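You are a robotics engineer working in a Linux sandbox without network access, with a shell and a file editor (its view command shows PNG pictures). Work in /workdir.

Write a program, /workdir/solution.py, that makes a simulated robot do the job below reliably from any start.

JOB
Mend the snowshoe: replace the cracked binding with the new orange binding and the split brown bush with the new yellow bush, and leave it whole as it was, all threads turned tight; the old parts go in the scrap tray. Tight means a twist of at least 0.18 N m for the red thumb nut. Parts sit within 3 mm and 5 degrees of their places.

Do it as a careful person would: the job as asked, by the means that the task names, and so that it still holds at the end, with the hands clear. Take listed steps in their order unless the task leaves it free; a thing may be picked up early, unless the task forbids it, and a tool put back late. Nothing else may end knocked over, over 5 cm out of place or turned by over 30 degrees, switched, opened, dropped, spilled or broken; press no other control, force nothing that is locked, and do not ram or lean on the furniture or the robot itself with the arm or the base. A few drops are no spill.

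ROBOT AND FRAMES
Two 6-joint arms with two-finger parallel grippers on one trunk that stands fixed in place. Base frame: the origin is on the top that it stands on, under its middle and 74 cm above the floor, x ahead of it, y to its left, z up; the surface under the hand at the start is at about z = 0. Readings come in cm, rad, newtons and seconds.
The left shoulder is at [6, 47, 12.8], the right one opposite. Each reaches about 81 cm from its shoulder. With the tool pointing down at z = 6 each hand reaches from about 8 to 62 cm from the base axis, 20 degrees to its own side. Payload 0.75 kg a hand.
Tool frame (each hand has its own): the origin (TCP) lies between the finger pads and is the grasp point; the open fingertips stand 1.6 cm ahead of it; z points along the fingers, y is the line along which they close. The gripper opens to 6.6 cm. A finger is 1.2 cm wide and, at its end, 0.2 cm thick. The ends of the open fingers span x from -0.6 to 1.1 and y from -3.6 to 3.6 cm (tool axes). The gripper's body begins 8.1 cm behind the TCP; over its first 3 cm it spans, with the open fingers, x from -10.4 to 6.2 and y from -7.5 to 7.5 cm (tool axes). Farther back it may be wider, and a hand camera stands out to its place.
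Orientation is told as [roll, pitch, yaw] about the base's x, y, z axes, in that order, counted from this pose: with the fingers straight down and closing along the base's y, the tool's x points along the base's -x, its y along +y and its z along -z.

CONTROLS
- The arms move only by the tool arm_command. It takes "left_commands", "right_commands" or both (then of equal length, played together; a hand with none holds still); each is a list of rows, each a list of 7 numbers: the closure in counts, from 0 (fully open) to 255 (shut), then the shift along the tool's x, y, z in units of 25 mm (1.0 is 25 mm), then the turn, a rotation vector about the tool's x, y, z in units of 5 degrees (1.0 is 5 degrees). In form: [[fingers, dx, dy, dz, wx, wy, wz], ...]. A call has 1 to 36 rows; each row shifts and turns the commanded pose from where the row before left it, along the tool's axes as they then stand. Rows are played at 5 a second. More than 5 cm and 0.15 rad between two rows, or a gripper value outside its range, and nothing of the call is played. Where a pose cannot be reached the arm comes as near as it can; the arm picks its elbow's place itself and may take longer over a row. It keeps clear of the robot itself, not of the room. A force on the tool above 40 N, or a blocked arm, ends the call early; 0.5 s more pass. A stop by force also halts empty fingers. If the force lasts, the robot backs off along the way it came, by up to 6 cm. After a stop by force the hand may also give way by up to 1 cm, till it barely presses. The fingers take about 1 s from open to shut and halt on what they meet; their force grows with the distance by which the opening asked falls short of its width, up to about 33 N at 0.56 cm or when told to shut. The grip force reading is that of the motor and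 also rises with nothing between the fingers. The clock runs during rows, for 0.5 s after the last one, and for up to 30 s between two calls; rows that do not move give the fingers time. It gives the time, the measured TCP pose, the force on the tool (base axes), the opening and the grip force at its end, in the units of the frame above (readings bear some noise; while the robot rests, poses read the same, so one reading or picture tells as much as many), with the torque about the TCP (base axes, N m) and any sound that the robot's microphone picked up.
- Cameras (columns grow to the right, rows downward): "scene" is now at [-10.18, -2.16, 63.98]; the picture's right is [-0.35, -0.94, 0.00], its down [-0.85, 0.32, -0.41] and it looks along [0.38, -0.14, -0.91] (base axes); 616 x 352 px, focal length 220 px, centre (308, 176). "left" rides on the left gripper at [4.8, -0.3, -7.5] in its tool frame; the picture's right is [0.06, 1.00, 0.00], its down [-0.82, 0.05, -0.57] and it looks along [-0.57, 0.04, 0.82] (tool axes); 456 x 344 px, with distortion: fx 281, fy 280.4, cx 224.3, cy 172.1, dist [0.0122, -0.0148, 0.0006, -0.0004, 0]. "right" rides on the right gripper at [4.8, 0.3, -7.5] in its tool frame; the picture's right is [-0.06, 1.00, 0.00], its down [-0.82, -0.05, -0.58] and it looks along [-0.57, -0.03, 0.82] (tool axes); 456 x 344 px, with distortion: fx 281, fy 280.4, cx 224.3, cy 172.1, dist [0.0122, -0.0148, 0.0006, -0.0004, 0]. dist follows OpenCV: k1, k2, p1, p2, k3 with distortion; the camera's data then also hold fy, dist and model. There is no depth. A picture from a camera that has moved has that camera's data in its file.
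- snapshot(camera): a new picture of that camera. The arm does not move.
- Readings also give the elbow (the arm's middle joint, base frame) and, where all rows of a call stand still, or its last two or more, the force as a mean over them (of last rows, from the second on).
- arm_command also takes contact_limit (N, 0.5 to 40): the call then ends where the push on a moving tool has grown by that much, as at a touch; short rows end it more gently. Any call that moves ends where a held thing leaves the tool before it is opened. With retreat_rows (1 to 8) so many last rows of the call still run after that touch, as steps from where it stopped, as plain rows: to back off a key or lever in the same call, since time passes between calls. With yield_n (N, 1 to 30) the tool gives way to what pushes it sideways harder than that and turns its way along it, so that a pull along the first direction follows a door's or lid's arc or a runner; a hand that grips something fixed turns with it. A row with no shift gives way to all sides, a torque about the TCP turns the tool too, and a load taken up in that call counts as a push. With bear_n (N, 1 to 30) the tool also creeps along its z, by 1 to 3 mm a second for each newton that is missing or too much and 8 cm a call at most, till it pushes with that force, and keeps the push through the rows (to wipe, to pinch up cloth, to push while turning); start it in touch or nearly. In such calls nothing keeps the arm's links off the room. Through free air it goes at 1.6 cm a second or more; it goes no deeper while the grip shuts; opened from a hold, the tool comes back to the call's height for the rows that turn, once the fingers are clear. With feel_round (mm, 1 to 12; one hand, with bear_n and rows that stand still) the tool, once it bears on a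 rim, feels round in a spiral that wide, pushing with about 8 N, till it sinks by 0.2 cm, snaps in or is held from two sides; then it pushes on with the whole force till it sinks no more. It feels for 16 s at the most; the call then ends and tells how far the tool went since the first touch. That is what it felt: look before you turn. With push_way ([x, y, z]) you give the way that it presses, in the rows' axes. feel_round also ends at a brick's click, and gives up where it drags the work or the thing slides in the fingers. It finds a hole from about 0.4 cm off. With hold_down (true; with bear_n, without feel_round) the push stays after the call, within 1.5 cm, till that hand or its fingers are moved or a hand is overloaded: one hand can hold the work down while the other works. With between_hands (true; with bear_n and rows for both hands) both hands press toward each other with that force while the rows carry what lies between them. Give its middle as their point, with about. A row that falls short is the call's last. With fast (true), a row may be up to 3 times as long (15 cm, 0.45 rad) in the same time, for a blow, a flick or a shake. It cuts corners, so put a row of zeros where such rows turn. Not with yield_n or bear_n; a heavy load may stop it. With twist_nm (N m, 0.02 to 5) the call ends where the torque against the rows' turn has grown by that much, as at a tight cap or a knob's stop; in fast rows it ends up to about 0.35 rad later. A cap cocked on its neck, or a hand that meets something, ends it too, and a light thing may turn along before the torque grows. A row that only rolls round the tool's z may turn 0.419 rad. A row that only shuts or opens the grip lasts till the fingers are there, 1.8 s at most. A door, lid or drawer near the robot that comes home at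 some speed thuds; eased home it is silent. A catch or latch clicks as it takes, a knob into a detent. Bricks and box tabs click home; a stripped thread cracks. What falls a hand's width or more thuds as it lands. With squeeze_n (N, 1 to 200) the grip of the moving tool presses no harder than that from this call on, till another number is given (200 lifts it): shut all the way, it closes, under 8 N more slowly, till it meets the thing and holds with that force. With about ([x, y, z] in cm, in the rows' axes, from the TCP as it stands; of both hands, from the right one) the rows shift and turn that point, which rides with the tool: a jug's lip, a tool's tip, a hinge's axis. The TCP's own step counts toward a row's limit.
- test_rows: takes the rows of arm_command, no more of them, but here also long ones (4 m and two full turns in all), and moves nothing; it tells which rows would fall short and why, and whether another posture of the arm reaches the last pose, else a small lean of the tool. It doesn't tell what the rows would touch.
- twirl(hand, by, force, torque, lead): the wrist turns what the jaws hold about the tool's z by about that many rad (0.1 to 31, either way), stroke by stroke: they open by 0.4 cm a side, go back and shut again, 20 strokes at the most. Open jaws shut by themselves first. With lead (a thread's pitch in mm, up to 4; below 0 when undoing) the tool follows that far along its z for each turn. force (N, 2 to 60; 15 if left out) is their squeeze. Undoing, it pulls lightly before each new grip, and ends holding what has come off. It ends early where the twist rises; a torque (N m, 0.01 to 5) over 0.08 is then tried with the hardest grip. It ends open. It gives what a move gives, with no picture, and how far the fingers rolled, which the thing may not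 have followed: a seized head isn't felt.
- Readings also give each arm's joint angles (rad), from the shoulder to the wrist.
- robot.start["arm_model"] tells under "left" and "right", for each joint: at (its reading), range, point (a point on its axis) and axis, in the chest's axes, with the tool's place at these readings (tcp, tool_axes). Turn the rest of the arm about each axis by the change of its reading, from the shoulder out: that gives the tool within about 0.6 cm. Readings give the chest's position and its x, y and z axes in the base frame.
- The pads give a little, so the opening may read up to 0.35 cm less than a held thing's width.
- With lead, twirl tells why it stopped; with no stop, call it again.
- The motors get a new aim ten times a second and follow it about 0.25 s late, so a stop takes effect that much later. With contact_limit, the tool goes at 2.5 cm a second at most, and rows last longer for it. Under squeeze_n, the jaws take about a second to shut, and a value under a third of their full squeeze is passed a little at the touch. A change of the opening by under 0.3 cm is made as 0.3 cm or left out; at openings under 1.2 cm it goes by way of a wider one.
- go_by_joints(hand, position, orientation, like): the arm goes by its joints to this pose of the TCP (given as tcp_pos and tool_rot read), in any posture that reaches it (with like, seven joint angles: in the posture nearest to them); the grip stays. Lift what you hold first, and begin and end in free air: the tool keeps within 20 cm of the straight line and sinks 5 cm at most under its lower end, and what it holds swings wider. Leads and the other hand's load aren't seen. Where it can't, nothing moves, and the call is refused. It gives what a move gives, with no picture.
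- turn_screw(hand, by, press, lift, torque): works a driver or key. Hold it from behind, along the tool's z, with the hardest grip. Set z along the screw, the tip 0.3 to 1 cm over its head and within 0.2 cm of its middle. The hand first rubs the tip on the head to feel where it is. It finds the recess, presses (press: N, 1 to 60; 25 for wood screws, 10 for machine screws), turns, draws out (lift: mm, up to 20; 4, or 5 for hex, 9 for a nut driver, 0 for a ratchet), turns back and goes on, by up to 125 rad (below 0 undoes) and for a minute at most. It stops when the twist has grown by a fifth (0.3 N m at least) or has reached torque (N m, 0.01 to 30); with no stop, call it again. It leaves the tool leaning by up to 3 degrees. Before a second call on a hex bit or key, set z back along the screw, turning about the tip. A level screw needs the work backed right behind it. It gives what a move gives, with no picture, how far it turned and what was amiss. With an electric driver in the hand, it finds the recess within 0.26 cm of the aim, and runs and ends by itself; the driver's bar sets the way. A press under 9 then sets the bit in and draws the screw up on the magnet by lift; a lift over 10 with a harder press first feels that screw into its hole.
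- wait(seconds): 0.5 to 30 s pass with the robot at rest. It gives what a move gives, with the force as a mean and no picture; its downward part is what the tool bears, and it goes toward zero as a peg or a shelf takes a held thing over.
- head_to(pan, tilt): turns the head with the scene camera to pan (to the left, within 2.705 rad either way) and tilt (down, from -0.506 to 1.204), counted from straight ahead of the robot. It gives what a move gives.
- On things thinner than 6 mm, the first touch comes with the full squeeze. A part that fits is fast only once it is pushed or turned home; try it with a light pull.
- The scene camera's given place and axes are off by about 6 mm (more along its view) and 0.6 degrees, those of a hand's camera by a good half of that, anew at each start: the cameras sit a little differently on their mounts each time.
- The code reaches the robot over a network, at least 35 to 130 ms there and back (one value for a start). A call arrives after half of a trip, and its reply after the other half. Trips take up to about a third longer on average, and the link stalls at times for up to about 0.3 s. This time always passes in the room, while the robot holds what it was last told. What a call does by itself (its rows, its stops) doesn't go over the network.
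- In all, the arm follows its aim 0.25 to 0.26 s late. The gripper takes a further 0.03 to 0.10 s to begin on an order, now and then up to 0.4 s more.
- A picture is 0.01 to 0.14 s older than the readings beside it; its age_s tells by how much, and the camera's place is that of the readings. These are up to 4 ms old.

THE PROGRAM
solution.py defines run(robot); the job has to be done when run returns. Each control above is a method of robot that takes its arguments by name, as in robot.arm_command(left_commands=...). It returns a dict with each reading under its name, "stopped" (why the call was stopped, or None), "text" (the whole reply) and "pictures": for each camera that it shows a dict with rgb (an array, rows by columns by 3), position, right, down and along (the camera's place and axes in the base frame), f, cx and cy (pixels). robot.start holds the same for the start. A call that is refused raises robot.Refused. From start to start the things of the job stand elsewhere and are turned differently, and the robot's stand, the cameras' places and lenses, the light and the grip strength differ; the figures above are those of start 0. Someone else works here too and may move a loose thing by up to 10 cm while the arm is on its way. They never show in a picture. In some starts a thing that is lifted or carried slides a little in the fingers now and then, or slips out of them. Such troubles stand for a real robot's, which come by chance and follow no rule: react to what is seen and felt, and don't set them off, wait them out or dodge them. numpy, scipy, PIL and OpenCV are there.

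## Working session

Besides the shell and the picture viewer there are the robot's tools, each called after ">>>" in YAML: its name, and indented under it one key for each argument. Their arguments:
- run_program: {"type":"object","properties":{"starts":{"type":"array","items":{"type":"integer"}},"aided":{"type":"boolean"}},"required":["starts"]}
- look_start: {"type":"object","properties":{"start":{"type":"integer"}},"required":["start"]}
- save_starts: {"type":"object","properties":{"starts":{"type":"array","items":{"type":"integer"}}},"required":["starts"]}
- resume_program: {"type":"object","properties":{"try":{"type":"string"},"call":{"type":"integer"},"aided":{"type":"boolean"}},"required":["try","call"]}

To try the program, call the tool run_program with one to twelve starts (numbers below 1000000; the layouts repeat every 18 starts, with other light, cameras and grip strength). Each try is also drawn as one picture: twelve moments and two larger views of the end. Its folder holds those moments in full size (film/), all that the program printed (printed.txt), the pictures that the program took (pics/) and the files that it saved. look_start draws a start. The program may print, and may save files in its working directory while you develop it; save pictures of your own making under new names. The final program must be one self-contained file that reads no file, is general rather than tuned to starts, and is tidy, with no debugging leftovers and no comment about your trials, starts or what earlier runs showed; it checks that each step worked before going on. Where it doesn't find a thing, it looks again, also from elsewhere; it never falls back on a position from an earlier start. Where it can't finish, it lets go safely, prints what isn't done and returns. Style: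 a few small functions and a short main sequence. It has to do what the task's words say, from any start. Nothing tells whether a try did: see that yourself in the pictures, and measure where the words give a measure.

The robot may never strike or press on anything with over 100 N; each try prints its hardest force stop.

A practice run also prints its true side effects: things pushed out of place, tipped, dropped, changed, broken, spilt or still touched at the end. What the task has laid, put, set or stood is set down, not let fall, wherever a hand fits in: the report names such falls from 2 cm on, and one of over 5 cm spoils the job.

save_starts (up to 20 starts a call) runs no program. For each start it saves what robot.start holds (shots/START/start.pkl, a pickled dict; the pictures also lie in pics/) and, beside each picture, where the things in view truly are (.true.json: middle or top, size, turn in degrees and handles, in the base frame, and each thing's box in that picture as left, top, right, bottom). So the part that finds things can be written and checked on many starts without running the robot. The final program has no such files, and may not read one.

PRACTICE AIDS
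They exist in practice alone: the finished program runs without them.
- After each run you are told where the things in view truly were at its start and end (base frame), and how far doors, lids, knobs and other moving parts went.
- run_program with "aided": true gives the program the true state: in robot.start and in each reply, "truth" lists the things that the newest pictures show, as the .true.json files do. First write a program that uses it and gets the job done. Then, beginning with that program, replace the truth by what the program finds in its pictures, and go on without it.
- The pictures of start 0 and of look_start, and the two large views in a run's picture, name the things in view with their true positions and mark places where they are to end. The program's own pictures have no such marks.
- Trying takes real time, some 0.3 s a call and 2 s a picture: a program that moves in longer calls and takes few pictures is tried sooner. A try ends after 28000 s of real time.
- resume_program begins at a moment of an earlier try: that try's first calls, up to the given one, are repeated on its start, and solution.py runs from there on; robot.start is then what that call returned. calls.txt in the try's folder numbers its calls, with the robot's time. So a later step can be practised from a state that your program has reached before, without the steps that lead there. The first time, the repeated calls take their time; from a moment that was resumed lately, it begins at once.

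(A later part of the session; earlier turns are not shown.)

```bash
cd /workdir && ls
```

```text
__pycache__
a.png
a1.py
a2.py
a3.py
a4.py
a5.py
a6.py
an.py
an20.py
an21.py
audit.py
bed.py
bias.py
bj.py
bj2.py
bj3.py
bj4.py
bj5.py
bj6.py
bo.py
bu.py
bu2.py
build.py
by.py
cal17.pkl
cal_geo.pkl
cast.py
checktest.py
closetest.py
core.py
core_v1.py
core_v2.py
core_v3.py
core_v4.py
core_v5.py
core_v6.py
core_v7.py
ct.py
cup.py
cup2.py
cup3.py
d1.py
d2.py
d3.py
d4.py
dev.py
devtools.py
e5.py
ed.py
ends.py
ends_046.png
ends_054.png
ends_060.png
events.py
exp.py
expo.py
f1.py
f2.py
f3.py
f4.py
f5.py
fac.py
fits
fp.py
ft.py
fv.py
fv2.py
fv3.py
fv4.py
fv5.py
g1.py
g2.py
g3.py
g4.py
geo.py
geo2.py
geo3.py
integ.py
job.py
job_v1.py
job_v2.py
job_v3.py
job_v4.py
job_v5.py
job_v6.py
job_v7.py
jolt.py
keep
last.sh
lg.sh
lv.py
montage.py
mz.py
nh.py
oc.py
oc2.py
p1.py
p2.py
pics
plot.py
probe.py
prop.py
raw.py
rep.py
replay.py
rolls.py
runs
seat.py
seq.py
shares.py
shoetest.py
shoetest2.py
shoetest3.py
shots
show.py
solution.py
solution_033.py
solution_045.py
solution_046.py
solution_054.py
solution_057.py
solution_058.py
solution_059.py
solution_060.py
st.py
start0
stress.py
stub.sh
summ.py
sysid.py
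t1.py
t10.py
t2.py
t3.py
t4.py
t5.py
t6.py
t7.py
t8.py
t9.py
tmp.png
tq.py
tq2.py
track.py
tw.py
un.py
v
vision.py
vision_v2.py
vision_v3.py
vision_v4.py
vision_v5.py
vision_v6.py
vision_v7.py
vt.py
```

```bash
cd /workdir && cat job.py
```

```text
import contextlib
import itertools
from vision import *

# ---------------------------------------------------------------- moving about

HOVER = 11.                 # height of the TCP between places
REACH = 56.                 # how far from its shoulder a hand works upright
BERTH = 17.                 # how far from its shoulder and from the head's post a hand stays when it looks
ROLL = 2.9                  # how far the wrist rolls either way
OPEN, AJAR, SHUT = 80, 115, 255
STUDS, STUD_TIP = (-5.8, 5.8), 4.7
THREAD = .58                # how far above its seat a nut rests on the start of its thread
PIN = .6                    # how far under the deck the hand aims that pins the snowshoe
PAD = .3                    # how far the middle of the finger pads lies beside the TCP
SKEW = .23                  # how far the sound bush is turned when it goes back on
TIGHT = .38                 # N m at the wrist, of which its own friction takes a little
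BODY = spread(mirrored([[8.3, -7.5], [8.3, 7.5]]), 1.)[0] + [2.1, 0]   # the gripper's body, from above
TIPS = np.array([[0, 3], [0, -3]])                                     # and its open fingers


class Trouble(Exception):
    pass


class Missed(Trouble):
    """A step has not worked, but is worth another try."""


class Bench:
    def __init__(self, robot):
        def binding(name, colour):
            return Thing(name, [(part, colour) for part in (SOLE, HEEL_CUP, BUCKLE)], grip=(0, 5.2, 6), width=1.7)

        def bush(name, colour):
            return Thing(name, ring(1.1, 0, 1.2, .35, colour), width=2.05, squeeze=10)
        self.robot = robot
        self.arms = self.left, self.right = Arm(robot, 'left'), Arm(robot, 'right')
        self.left.other, self.right.other = self.right, self.left
        self.shoe, self.tray = Thing('snowshoe', SHOE, grip=(0, 0, 2.6), width=2.75), Thing('scrap tray', TRAY)
        self.binding, self.cracked = binding('orange binding', 'orange'), binding('cracked binding', 'pale grey')
        self.new_bush, self.old_bush = bush('new bush', 'yellow'), bush('sound bush', 'yellow')
        self.split_bush = bush('split bush', 'brown')
        self.nuts = [Thing('nut', NUT, width=2.35) for _ in STUDS]
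        self.things = [self.shoe, self.tray, self.binding, self.cracked,
                       self.new_bush, self.old_bush, self.split_bush, *self.nuts]
        self.seats = {self.binding: (0, 0, 2), self.cracked: (0, 0, 2),
                      **{nut: (x, 0, 3.7) for nut, x in zip(self.nuts, STUDS)}}
        self.mounted = {self.cracked, *self.nuts}
        self.home = np.zeros(6)                             # where the snowshoe belongs
        self.heights = {nut: [] for nut in self.nuts}       # how each nut has risen on its thread

    def seat(self, part):
        return np.r_[self.shoe.at(*self.seats[part]), self.shoe.pose[3:]]


def at(spot, z):
    return np.r_[spot[:2], z]


def raised(pose, by):
    return pose + [0, 0, by, 0, 0, 0]


def span(a, b):
    return np.linalg.norm(a[..., :2] - b[..., :2], axis=-1)


def azimuth(arm, spot):
    return np.arctan2(spot[1] - arm.shoulder[1], spot[0] - arm.shoulder[0])


def look(arm):
    return View(arm.robot.snapshot(camera=arm.side)['pictures'][arm.side], arm)


def fly(arm, pos, rot):
    """Rises clear of the bench and goes over to a place, staying clear."""
    height = max(HOVER, 7.5 + (arm.load.grip[2] if arm.load else 0))
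    for _ in range(4):
        here, axes = arm.pose
        clear = here[2] > height - 1 or arm.move(at(here, height), axes, .7 if arm.load else 1.5)
        check_load(arm)
        if clear and arm.move(at(pos, max(pos[2], height)), rot):
            return check_load(arm)
    raise Missed(f'the {arm.side} hand is held up on its way')


def withdraw(arm):
    fly(arm, arm.shoulder + [28, 0, 12], facing(0))


def check_load(arm):
    """Keeps track of the held thing, and notices when it has slipped out."""
    thing = arm.load
    if thing:
        thing.pose = arm.load_pose()
        if arm.gap < thing.width - .7:
            thing.pose[2:5], arm.load = 0, None
            raise Missed(f'the {thing.name} slipped out')


def room(bench, points, *but):
    """How far points are from everything that stands on the table, the robot included."""
    free = np.ones((400, 400), np.uint8)
    for thing in bench.things:
        if thing not in but and thing.pose.any():
            cv2.fillConvexPoly(free, cv2.convexHull(np.int32(2 * thing.footprint() + 200.5)), 0)
    for foot, radius in [(0 * UP, 5), *((arm.shoulder, 12) for arm in bench.arms)]:
        cv2.fillConvexPoly(free, np.int32(2 * (foot[:2] + circle(radius)) + 200.5), 0)
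    cells = np.int32(2 * points + 200.5)
    return cv2.distanceTransform(free, cv2.DIST_L2, 5)[cells[..., 1], cells[..., 0]] / 2


def free_place(bench, thing, near, needs):
    """A place on the table near a spot, with room round the thing, where each (arm, point of it) is in reach."""
    yaw = bench.shoe.pose[5]
    axes = turn(UP * yaw)[:2, :2]
    spots = near[:2] + np.mgrid[-15:8:.5, -20:20:.5].reshape(2, -1).T
    rim_and_spine = np.r_[thing.plan[::4], thing.plan[::4] * [0, 1]]
    clear = room(bench, spots[:, None] + rim_and_spine @ axes.T, thing, *bench.mounted).min(1)
    score = np.minimum(clear, 4) - 4 * (clear == 0) - .15 * span(spots, near)
    for arm, point in needs:
        stretch = span(spots + axes @ point[:2], arm.shoulder)
        score -= 99 * ((stretch < 22) | (stretch > REACH - 2))
    if score.max() < -9:
        raise Trouble(f'there is no room for the {thing.name}')
    return np.r_[spots[score.argmax()], 0, 0, 0, yaw]


# ---------------------------------------------------------------- finding things

def survey(bench, *things):
    """Looks for things with the head's camera, both arms being out of the way."""
    for arm in bench.arms:
        withdraw(arm)
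    bench.robot.head_to(pan=0, tilt=1.1)
    view = View(bench.robot.snapshot(camera='scene')['pictures']['scene'])
    regions = {bench.shoe: (35, 0, 25, .5), bench.tray: (35, 25, 30, 1.6)}
    for thing in things:
        x, y, reach, swing = regions.get(thing, (33, -28, 35, np.pi))
        thing.pose = np.array([x, y, 0, 0, 0, 0.])
        sight(bench, thing, view, reach, swing)


def sight(bench, thing, view, reach, swing):
    """Moves the thing to where a view shows it, if it does; its look-alikes are left out."""
    for other in bench.things:
        if other is not thing and other.shape[0][1] == thing.shape[0][1] and other.round and other.pose.any():
            cv2.fillConvexPoly(view.free, np.int32(view.project(np.c_[circle(2), np.full(31, .6)], other.pose)), 0)
    before = thing.pose.copy()
    seen = search(thing, view, reach, swing * (not thing.round)) > (.6 if thing.round else .3)
    if seen and view.arm and thing.round:
        on_something = thing.pose[2] > 1 or room(bench, thing.pose[:2], thing) < 1
        seen = fit(thing, view, [1, 1, 1 if on_something else .2, 0, 0, 0]) > .2
    elif seen and view.arm:
        on_something = thing is not bench.tray and room(bench, thing.footprint(), thing).min() < 1
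        seen = fit_any_way(thing, view, on_something) > .2
    if not seen:
        thing.pose = before
    return seen


def peer(bench, arm, thing, back, height, side=0., swing=1.):
    """Looks for a loose thing round its supposed place, from one viewpoint; gives the view if it shows there."""
    middle = thing.middle()
    yaw = azimuth(arm, middle) + side
    x, y = middle[:2] - min(span(middle, arm.shoulder) - BERTH, back) * np.array([np.cos(yaw), np.sin(yaw)])
    with contextlib.suppress(Missed):
        fly(arm, [max(x, BERTH - abs(y)), y, height], facing(yaw))
    if arm.closure:
        arm.jaws(0)
    view = look(arm)
    if thing.round and sight(bench, thing, view, 2.5, 0) or sight(bench, thing, view, 14, swing):
        return view


def sweep(bench, arm, thing):
    """Looks over all the table in a hand's reach, till the thing shows."""
    for radius, yaw in itertools.product((30, 50), np.array([1.2, .75, .3]) * -np.sign(arm.shoulder[1])):
        thing.pose[:3] = at(arm.shoulder + radius * np.array([np.cos(yaw), np.sin(yaw), 0]), 0)
        if peer(bench, arm, thing, 14, 22, swing=np.pi):
            return


def find(bench, arm, thing):
    """Looks for a loose thing where it was, then with the head, then all over, till two looks agree; gives the last."""
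    if thing in bench.seats and span(thing.pose, bench.seat(thing)) < 2:
        thing.pose[2] = bench.seats[thing][2]
    for guess in (lambda: None, lambda: survey(bench, thing), lambda: sweep(bench, arm, thing)):
        guess()
        for viewpoint in ((7, 15), (7, 15), (10, 22, .7), (10, 22, -.7), (7, 15)):
            before = thing.middle()
            view = peer(bench, arm, thing, *viewpoint)
            if view and span(thing.middle(), before) < 2:
                return view
    raise Trouble(f'the {thing.name} is not to be found')


def follow_shoe(bench, view, least, reach=0):
    """Measures where the snowshoe is, if at least that share of its outline shows; tells whether it does."""
    probe = Thing(bench.shoe.name, SHOE, bench.shoe.pose)
    if reach:
        search(probe, view, reach, .04 * reach)
    if fit(probe, view, [.5, .5, .03, 0, 0, .03 if reach else .01], 1.) < least:
        return False
    probe.pose[2] = 0
    if span(probe.pose, bench.shoe.pose) > 3:       # someone else has given it a new place
        bench.home = bench.home + probe.pose - bench.shoe.pose
    bench.shoe.pose = probe.pose
    for part in bench.mounted:
        part.pose = bench.seat(part)
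    return True


def sight_shoe(bench, arm, farther=0.):
    """Looks at the snowshoe from beside its studs, till two looks agree; gives the last."""
    shoe = bench.shoe
    for back, height, reach in ((8, 13, 1), (8, 13, 12), (8, 13, 4), (10, 22, 14), (8, 13, 4)):
        fly(arm, shoe.at(-back - farther, 0, height), facing(shoe.pose[5]))
        if arm.closure:
            arm.jaws(0)
        view, before = look(arm), shoe.pose
        if follow_shoe(bench, view, .17, reach) and span(shoe.pose, before) < 1.5:
            return view
    raise Trouble('the snowshoe is not to be found')


def is_seated(bench, part):
    """Looks from the side whether a bush or a nut sits on its stud."""
    if span(part.pose, bench.seat(part)) > 2:
        return False
    view = sight_shoe(bench, bench.right, (STUDS[1] - bench.seats[part][0]) / 2)
    seat, is_nut = bench.seat(part), part in bench.nuts
    probe = Thing(part.name, NUT if is_nut else BUSH_WALL, raised(seat, THREAD / 2 * is_nut))
    if fit(probe, view, [.2, .2, .3 * is_nut, 0, 0, 0]) > .25 and span(probe.pose, seat) < .4:
        bench.mounted.add(part)
    else:
        bench.mounted.discard(part)
    return part in bench.mounted


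def calibrate(bench):
    """Each hand looks at the snowshoe from several sides and so learns where it truly is; tells if all agrees."""
    sights = {bench.right: [(-3, 0, 20, 0, 0), (0, 8, 15, -1.4, 0), (-10, -10, 15, .8, -.45), (0, -7, 14, 1.6, 0),
                            (8, 0, 14, 3.1, 0), (-2, 0, 11, 0, 0), (-8, 0, 12, .4, 0)],
              bench.left: [(-3, 20, 20, 0, 0), (0, 24, 13, -1.6, 0), (0, 14, 14, 1.5, 0), (5, 18, 14, -3.1, 0),
                           (0, 16, 17, -1.57, -.3), (-8, 16, 11, -.8, 0)]}
    shoe, start, seen = bench.shoe, bench.shoe.pose.copy(), []
    for arm, places in sights.items():
        others = len(seen)
        for *point, yaw, pitch in places:
            fly(arm, shoe.at(*point), facing(yaw, pitch))
            view, probe = look(arm), Thing(shoe.name, SHOE, shoe.pose)
            search(probe, view, *((3, .1) if len(seen) > others else (6, .2)))
            if fit(probe, view, [1, 1, 2, .06, .06, .05]) > .04:
                seen.append((view, edges(probe, view, 2)))
                scatter = adjust(bench.arms, shoe, start, seen)
        if len(seen) < others + 4 or scatter > 1:
            return False
        withdraw(arm)
    before = shoe.pose.copy()
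    sight_shoe(bench, bench.right)
    return span(shoe.pose, before) < .5


# ---------------------------------------------------------------- handling parts

def grip_turn(bench, arm, thing):
    """The hand's turn on a thing: in the wrist's range, with room for the fingers, and clear of robot and wall."""
    turns = np.arange(12) * np.pi / 6 if thing.round else np.array([0, np.pi])
    yaws, spot = thing.pose[5] + turns, thing.at(*thing.grip)
    body, tips = (spot[:2] + part @ turn(np.outer(-yaws, UP))[:, :2, :2] for part in (BODY, TIPS))
    rolls = azimuth(arm, spot) - yaws
    score = (.1 if thing.round else .6) * np.cos(turns) - 99 * (np.cos(rolls) < np.cos(ROLL - .1))
    score -= max(span(spot, arm.shoulder) - REACH - 2.5, 0) * abs(np.sin(rolls))
    score += np.minimum(span(body, arm.shoulder).min(1), 10) + np.minimum(span(body, 0 * UP).min(1), 6)
    if thing.round and thing not in bench.mounted:
        score += np.minimum(room(bench, tips, thing).min(1), 1.5) - .2 * np.maximum(body[..., 0].max(1), 50)
    return turns[score.argmax()]


def grasp(bench, arm, thing):
    """Finds a part, comes down round it, looks at it from close by and shuts the jaws on it."""
    loose = thing not in {bench.shoe, *bench.mounted}
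    if loose:
        find(bench, arm, thing)
    else:
        sight_shoe(bench, arm)
    twist = grip_turn(bench, arm, thing)
    if thing.round:
        thing.pose[5], twist = thing.pose[5] + twist, 0

    def hand(above):
        rot = placed(thing.pose)[0] @ facing(twist)
        return thing.at(*thing.grip) + above * UP - PAD * rot[:, 0], rot
    fly(arm, *hand(3))
    arm.jaws(OPEN)
    arm.move(*hand(1.5), 1.2)
    share = fit(thing, look(arm), [.5, .5, .5 if loose else .05, 0, 0, .05 * (not thing.round)], 1.)
    if share < (.25 if thing.round else .025 if thing is bench.shoe else .16):
        raise Missed(f'the {thing.name} is not under the hand')
    arm.settle(*hand(0), .5)
    arm.relax()
    arm.jaws(SHUT, thing.squeeze if loose else 200)
    if abs(arm.gap - thing.width) > .35:
        arm.jaws(OPEN)
        thing.pose[5] += np.pi / 2 * thing.round
        raise Missed(f'the jaws did not shut on the {thing.name}')
    arm.hold(thing)


def inspect(arm):
    """Measures how the held part sits in the fingers, and gives that view."""
    check_load(arm)
    thing, view = arm.load, look(arm)
    if fit(thing, view, [.2, .2, .15, .02, .02, .03 * (not thing.round)]) < (.3 if thing.round else .07):
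        raise Missed(f'the {thing.name} sits askew in the fingers')
    arm.hold(thing)
    return view


def release(arm):
    arm.relax()
    arm.load = None
    arm.jaws(OPEN)


def set_down(arm, pose):
    """Lowers the held part till what is under it takes it over, and lets go."""
    thing = arm.load
    fly(arm, *arm.hand_for(pose))
    arm.move(*arm.hand_for(raised(pose, 1.2)), 1.2)
    check_load(arm)
    if thing.pose[2] > pose[2] + 2:
        raise Missed(f'something is in the way of the {thing.name}')
    for height in (-.4, -.8, -1.2):
        arm.move(*arm.hand_for(raised(pose, height)), .25, free=False)
        check_load(arm)
        if thing.pose[2] > pose[2] + height + .2:
            break
    release(arm)


def slip_on(bench, arm, rests):
    """Lowers the held part over its studs, till it rests that far above its seat, and lets go."""
    thing = arm.load
    wiggle = np.outer([.5, 1, .5, 0, -.5, -1, -.5, 0], [0, 0, 0, 0, 0, .28 if thing.round else .025])

    def above_tip(nudge, height):
        seat = bench.seat(thing)
        return arm.hand_for(np.r_[seat[:2] + nudge, STUD_TIP + height, seat[3:]])
    fly(arm, *above_tip(0, 0))
    for nudge in [0, 0, *circle(.14, 5)]:
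        arm.move(*above_tip(nudge, 1), 1)
        follow_shoe(bench, inspect(arm), .07)
        arm.settle(*above_tip(nudge, .3))
        arm.move(*above_tip(nudge, -.45 if thing.round else -.7), .2, free=False)
        arm.play(arm.aim + wiggle)
        inspect(arm)
        if max(thing.at(x, 0, 0)[2] for x in ([0] if thing.round else STUDS)) < STUD_TIP - .22:
            pose = raised(bench.seat(thing), rests)
            arm.move(*arm.hand_for(np.r_[thing.pose[:2], pose[2] - .25, pose[3:]]), .3, free=False)
            check_load(arm)
            if thing.pose[2] < pose[2] + .35:
                return release(arm)
    raise Missed(f'the {thing.name} does not go over the studs')


def persist(bench, arm, action):
    """Runs an action, and runs it again with an empty hand when a part was missed."""
    misses = []
    while len(misses) < 6:
        try:
            if misses:
                print(f'Trying again: {misses[-1]}.')
                put_aside(bench, arm)
                arm.jaws(OPEN)
            return action()
        except Missed as miss:
            misses.append(miss)
    raise Trouble(misses[-1])


def put_aside(bench, arm):
    """Sets down what the hand holds, if anything, beside the snowshoe's toe."""
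    if arm.load:
        set_down(arm, free_place(bench, arm.load, bench.shoe.at(-15, -10, 0), [(arm, arm.load.grip)]))


def take(bench, arm, thing):
    if thing in bench.nuts and is_seated(bench, thing):
        unscrew(bench, thing)
    else:
        grasp(bench, arm, thing)
    bench.mounted.discard(thing)


def shift(bench, arm, thing, pose):
    def action():
        take(bench, arm, thing)
        set_down(arm, pose)
    persist(bench, arm, action)


def park(bench, thing):
    def action():
        take(bench, bench.right, thing)
        put_aside(bench, bench.right)
    persist(bench, bench.right, action)


def scrap(bench, thing, place):
    """Lays a part in the tray. What the left hand cannot reach is first brought over by the right."""
    left, right, tray = bench.left, bench.right, bench.tray
    if span(thing.at(*thing.grip), left.shoulder) > REACH:
        midway = free_place(bench, thing, np.array([15, -2]), [(arm, thing.grip) for arm in bench.arms])
        shift(bench, right, thing, midway)
    withdraw(right)
    covered = clutter(tray, find(bench, left, tray))
    for _ in range(3):
        tray.pose[5] = (tray.pose[5] + np.pi / 2) % np.pi - np.pi / 2
        shift(bench, left, thing, np.r_[at(tray.at(*place, 0), .4), 0, 0, tray.pose[5] - np.pi / 2])
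        arrived = clutter(tray, find(bench, left, tray)) > covered + 1.5
        if arrived and all(abs((thing.middle() - tray.pose[:3]) @ placed(tray.pose)[0])[:2] < (12, 8)):
            return withdraw(left)
    raise Trouble(f'the {thing.name} does not stay in the tray')


def mount(bench, thing):
    """Puts a part on its studs, and checks that it lies there."""
    arm, rests = bench.right, THREAD * (thing in bench.nuts)

    def action():
        pin_shoe(bench)
        take(bench, arm, thing)
        if arm.pose[1][2, 2] > -.997:
            raise Missed(f'the {thing.name} was only reached at a slant')
        slip_on(bench, arm, rests)
        fly(arm, arm.pose[0] + 5 * UP, arm.pose[1])
        seen = fit(thing, look(arm), [.3, .3, .3, 0, 0, .03]) > .17
        sight_shoe(bench, arm)
        if not seen or np.linalg.norm(thing.pose - raised(bench.seat(thing), rests)) > .65:
            raise Missed(f'the {thing.name} is not in its place')
    persist(bench, arm, action)
    bench.mounted.add(thing)


def pin_shoe(bench):
    """Has the snowshoe in the right hand's reach and view, with the left hand pinning its heel; gives that view."""
    shoe, left, right = bench.shoe, bench.left, bench.right
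    needs = [(right, np.array([STUDS[1], 0, 0])), (right, bench.binding.grip)]
    for _ in range(5):
        if any(span(shoe.at(*point), arm.shoulder) > REACH + 1 for arm, point in needs):
            drag_shoe(bench, free_place(bench, shoe, shoe.pose, needs))
        spot, rot = shoe.at(0, 22, 2.85), facing(shoe.pose[5] + np.pi / 2)
        if np.linalg.norm(left.pose[0] - spot) > 1.5:
            fly(left, spot, rot)
            left.jaws(OPEN)
            if left.move(spot + UP, rot, 1.2):
                left.move(spot - PIN * UP, rot, .4, free=False)
        view = sight_shoe(bench, right)
        if np.linalg.norm(left.pose[0] - shoe.at(0, 22, 2.85)) < 1.5:
            return view
    raise Trouble('the snowshoe does not stay under the left hand')


def drag_shoe(bench, pose):
    """The nearer hand slides the snowshoe by its binding, or else by its bare crossbar."""
    shoe = bench.shoe
    handle = next((part for part in (bench.cracked, bench.binding) if part in bench.mounted), shoe)
    ends = shoe.at(*handle.grip) + np.outer([0, 1], (pose - shoe.pose)[:3])
    arm = min(bench.arms, key=lambda arm: span(ends, arm.shoulder).max())

    def action():
        grasp(bench, arm, handle)
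        home = bench.home
        arm.move(*arm.hand_for(raised(pose, handle.pose[2])), .6, free=False)
        shoe.pose = arm.load_pose() * [1, 1, 0, 0, 0, 1]
        release(arm)
        sight_shoe(bench, arm)
        bench.home = home
        if span(shoe.pose, pose) > 1 or abs(shoe.pose[5] - pose[5]) > .1:
            raise Missed('the snowshoe has not come along')
    withdraw(arm.other)
    persist(bench, arm, action)
    withdraw(arm)


# ---------------------------------------------------------------- turning nuts

def over_nut(arm, nut, roll):
    """The hand's pose round a nut on its stud, with the wrist rolled to where a stroke begins."""
    return nut.at(0, 0, 1.65), facing(azimuth(arm, nut.pose) - roll)


def straddle(bench, nut, roll):
    arm = bench.right
    pin_shoe(bench)
    spot, rot = over_nut(arm, nut, roll)
    fly(arm, spot, rot)
    arm.jaws(OPEN)
    arm.move(spot + UP, rot, 1.2)
    arm.settle(spot, rot)


def nut_height(arm, nut, roll):
    """Opens the jaws, rolls the wrist and sees how high the nut sits."""
    arm.relax()
    arm.jaws(AJAR)
    if abs(arm.aim[5] - roll) > .2:
        arm.roll(roll)
    if fit(nut, look(arm), [.2, .2, .2, 0, 0, 0]) < .3:
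        raise Missed('the nut is not between the fingers')
    return nut.pose[2]


def grip_nut(arm, nut):
    spot, rot = over_nut(arm, nut, arm.q[5] + arm.offset[5])
    if not arm.is_at(spot):
        arm.settle(spot, rot)
    arm.relax()
    arm.jaws(SHUT)
    if abs(arm.gap - nut.width) > .35:
        raise Missed('the jaws did not shut on the nut')


def stroke(bench, to, pace=.41, **options):
    """Turns the held nut; tells whether the stroke ran to its end. A stop also slackens the hand that pins."""
    whole = bench.right.roll(to, pace, **options)
    if not whole:
        bench.left.press(PIN)
    if bench.right.gap < 1.8:
        raise Missed('the nut slipped from the fingers')
    return whole


def unscrew(bench, nut):
    """Turns a nut off its thread, and ends holding it."""
    arm, heights = bench.right, bench.heights[nut]
    straddle(bench, nut, ROLL)
    for _ in range(18):
        heights.append(nut_height(arm, nut, ROLL))
        grip_nut(arm, nut)
        if stroke(bench, -ROLL) and len(heights) >= 8 and heights[-1] > heights[0] + THREAD - .08:
            nut.pose[5] = azimuth(arm, nut.pose) + ROLL
            return arm.hold(nut)
    raise Trouble('a nut does not come undone')


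def twist_home(bench, nut):
    """Turns a nut that has come down in small steps, while it stays between the pads; tells whether it got tight."""
    arm, twists = bench.right, [0, 0]
    if arm.q[5] > ROLL - 1.1:
        nut_height(arm, nut, 0)
        grip_nut(arm, nut)
    for _ in range(15):
        stroke(bench, arm.aim[5] + .07, rest=3)
        twists.append(arm.reply[arm.side + '_ft_torque'][2])
        if np.mean(twists[-3:]) >= TIGHT:
            return True
        if arm.gap < nut.width - .15:
            break
    return False


def screw_on(bench, nut):
    arm = bench.right
    if not is_seated(bench, nut):
        mount(bench, nut)
    del bench.heights[nut][1:]
    straddle(bench, nut, -ROLL)
    for _ in range(16):
        high = nut_height(arm, nut, -ROLL) > bench.seat(nut)[2] + .3
        grip_nut(arm, nut)
        arm.press(.1)
        if not stroke(bench, ROLL, .41 if high else .2, twist_nm=.12) and twist_home(bench, nut):
            if nut_height(arm, nut, arm.aim[5]) > bench.seat(nut)[2] + .3:
                raise Missed('the nut jams before it is down')
            return
    raise Trouble('a nut does not come tight')


def fasten(bench, bush, nut):
    """Tightens a nut on its bush; a bush that has left its seat is first put on anew."""
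    def action():
        if not is_seated(bench, bush):
            print(f'Trying again: the {bush.name} has left its seat.')
            if is_seated(bench, nut):
                park(bench, nut)
            mount(bench, bush)
        screw_on(bench, nut)
    persist(bench, bench.right, action)


# ---------------------------------------------------------------- the job

def get_bearings(bench):
    for _ in range(3):
        survey(bench, bench.shoe, bench.tray, bench.binding, bench.new_bush)
        if calibrate(bench):
            break
    else:
        raise Trouble('the hands do not see the snowshoe clearly')
    bench.home = bench.shoe.pose
    for thing in (bench.new_bush, bench.binding):
        find(bench, bench.right, thing)


def take_off_nuts(bench):
    for nut in bench.nuts:
        park(bench, nut)


def take_off_bushes(bench):
    view, shoe = pin_shoe(bench), bench.shoe
    tops = np.array([view.project(np.c_[circle(.75) + [x, 0], np.full(31, 3.7)], shoe.pose) for x in STUDS])
    split, sound = (STUDS[i] for i in np.argsort(tint(sample(view.rgb, tops), 'yellow').mean(1)))
    for bush, x in ((bench.split_bush, split), (bench.new_bush, split), (bench.old_bush, sound)):
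        bench.seats[bush] = (x, 0, 2.5)
    bench.mounted |= {bench.split_bush, bench.old_bush}
    park(bench, bench.old_bush)
    bench.old_bush.pose[5] += SKEW
    withdraw(bench.left)
    scrap(bench, bench.split_bush, (5.5, -6))


def scrap_cracked_binding(bench):
    scrap(bench, bench.cracked, (-3.5, 0))


def fit_new_binding(bench):
    mount(bench, bench.binding)


def fit_bushes(bench):
    for bush in (bench.new_bush, bench.old_bush):
        mount(bench, bush)


def fit_and_tighten_nuts(bench):
    undone = bushes = [bench.old_bush, bench.new_bush]
    for _ in range(3):
        for bush in undone:
            fasten(bench, bush, bench.nuts[STUDS.index(bench.seats[bush][0])])
        undone = [bush for bush in bushes if not is_seated(bench, bush)]
        if not undone:
            return
    raise Trouble('a bush does not stay under its nut')


def put_shoe_back(bench):
    withdraw(bench.left)
    sight_shoe(bench, bench.right)
    if np.linalg.norm((bench.shoe.pose - bench.home) * [1, 1, 0, 0, 0, 12]) > 2.5:
        drag_shoe(bench, bench.home)


STEPS = [get_bearings, take_off_nuts, take_off_bushes, scrap_cracked_binding,
         fit_new_binding, fit_bushes, fit_and_tighten_nuts, put_shoe_back]


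def clear_hands(bench):
    for arm in bench.arms:
        for action in (lambda: put_aside(bench, arm), lambda: arm.jaws(OPEN), lambda: withdraw(arm)):
            try:
                action()
            except (Trouble, bench.robot.Refused) as trouble:
                print(f'While clearing the hands: {trouble}.')


def run(robot):
    bench, steps = Bench(robot), list(STEPS)
    try:
        while steps:
            steps[0](bench)
            steps.pop(0)
        print('The snowshoe is mended.')
    except (Trouble, robot.Refused) as trouble:
        print(f'Stopped: {trouble}. Not done:', ', '.join(step.__name__.replace('_', ' ') for step in steps))
    clear_hands(bench)
```

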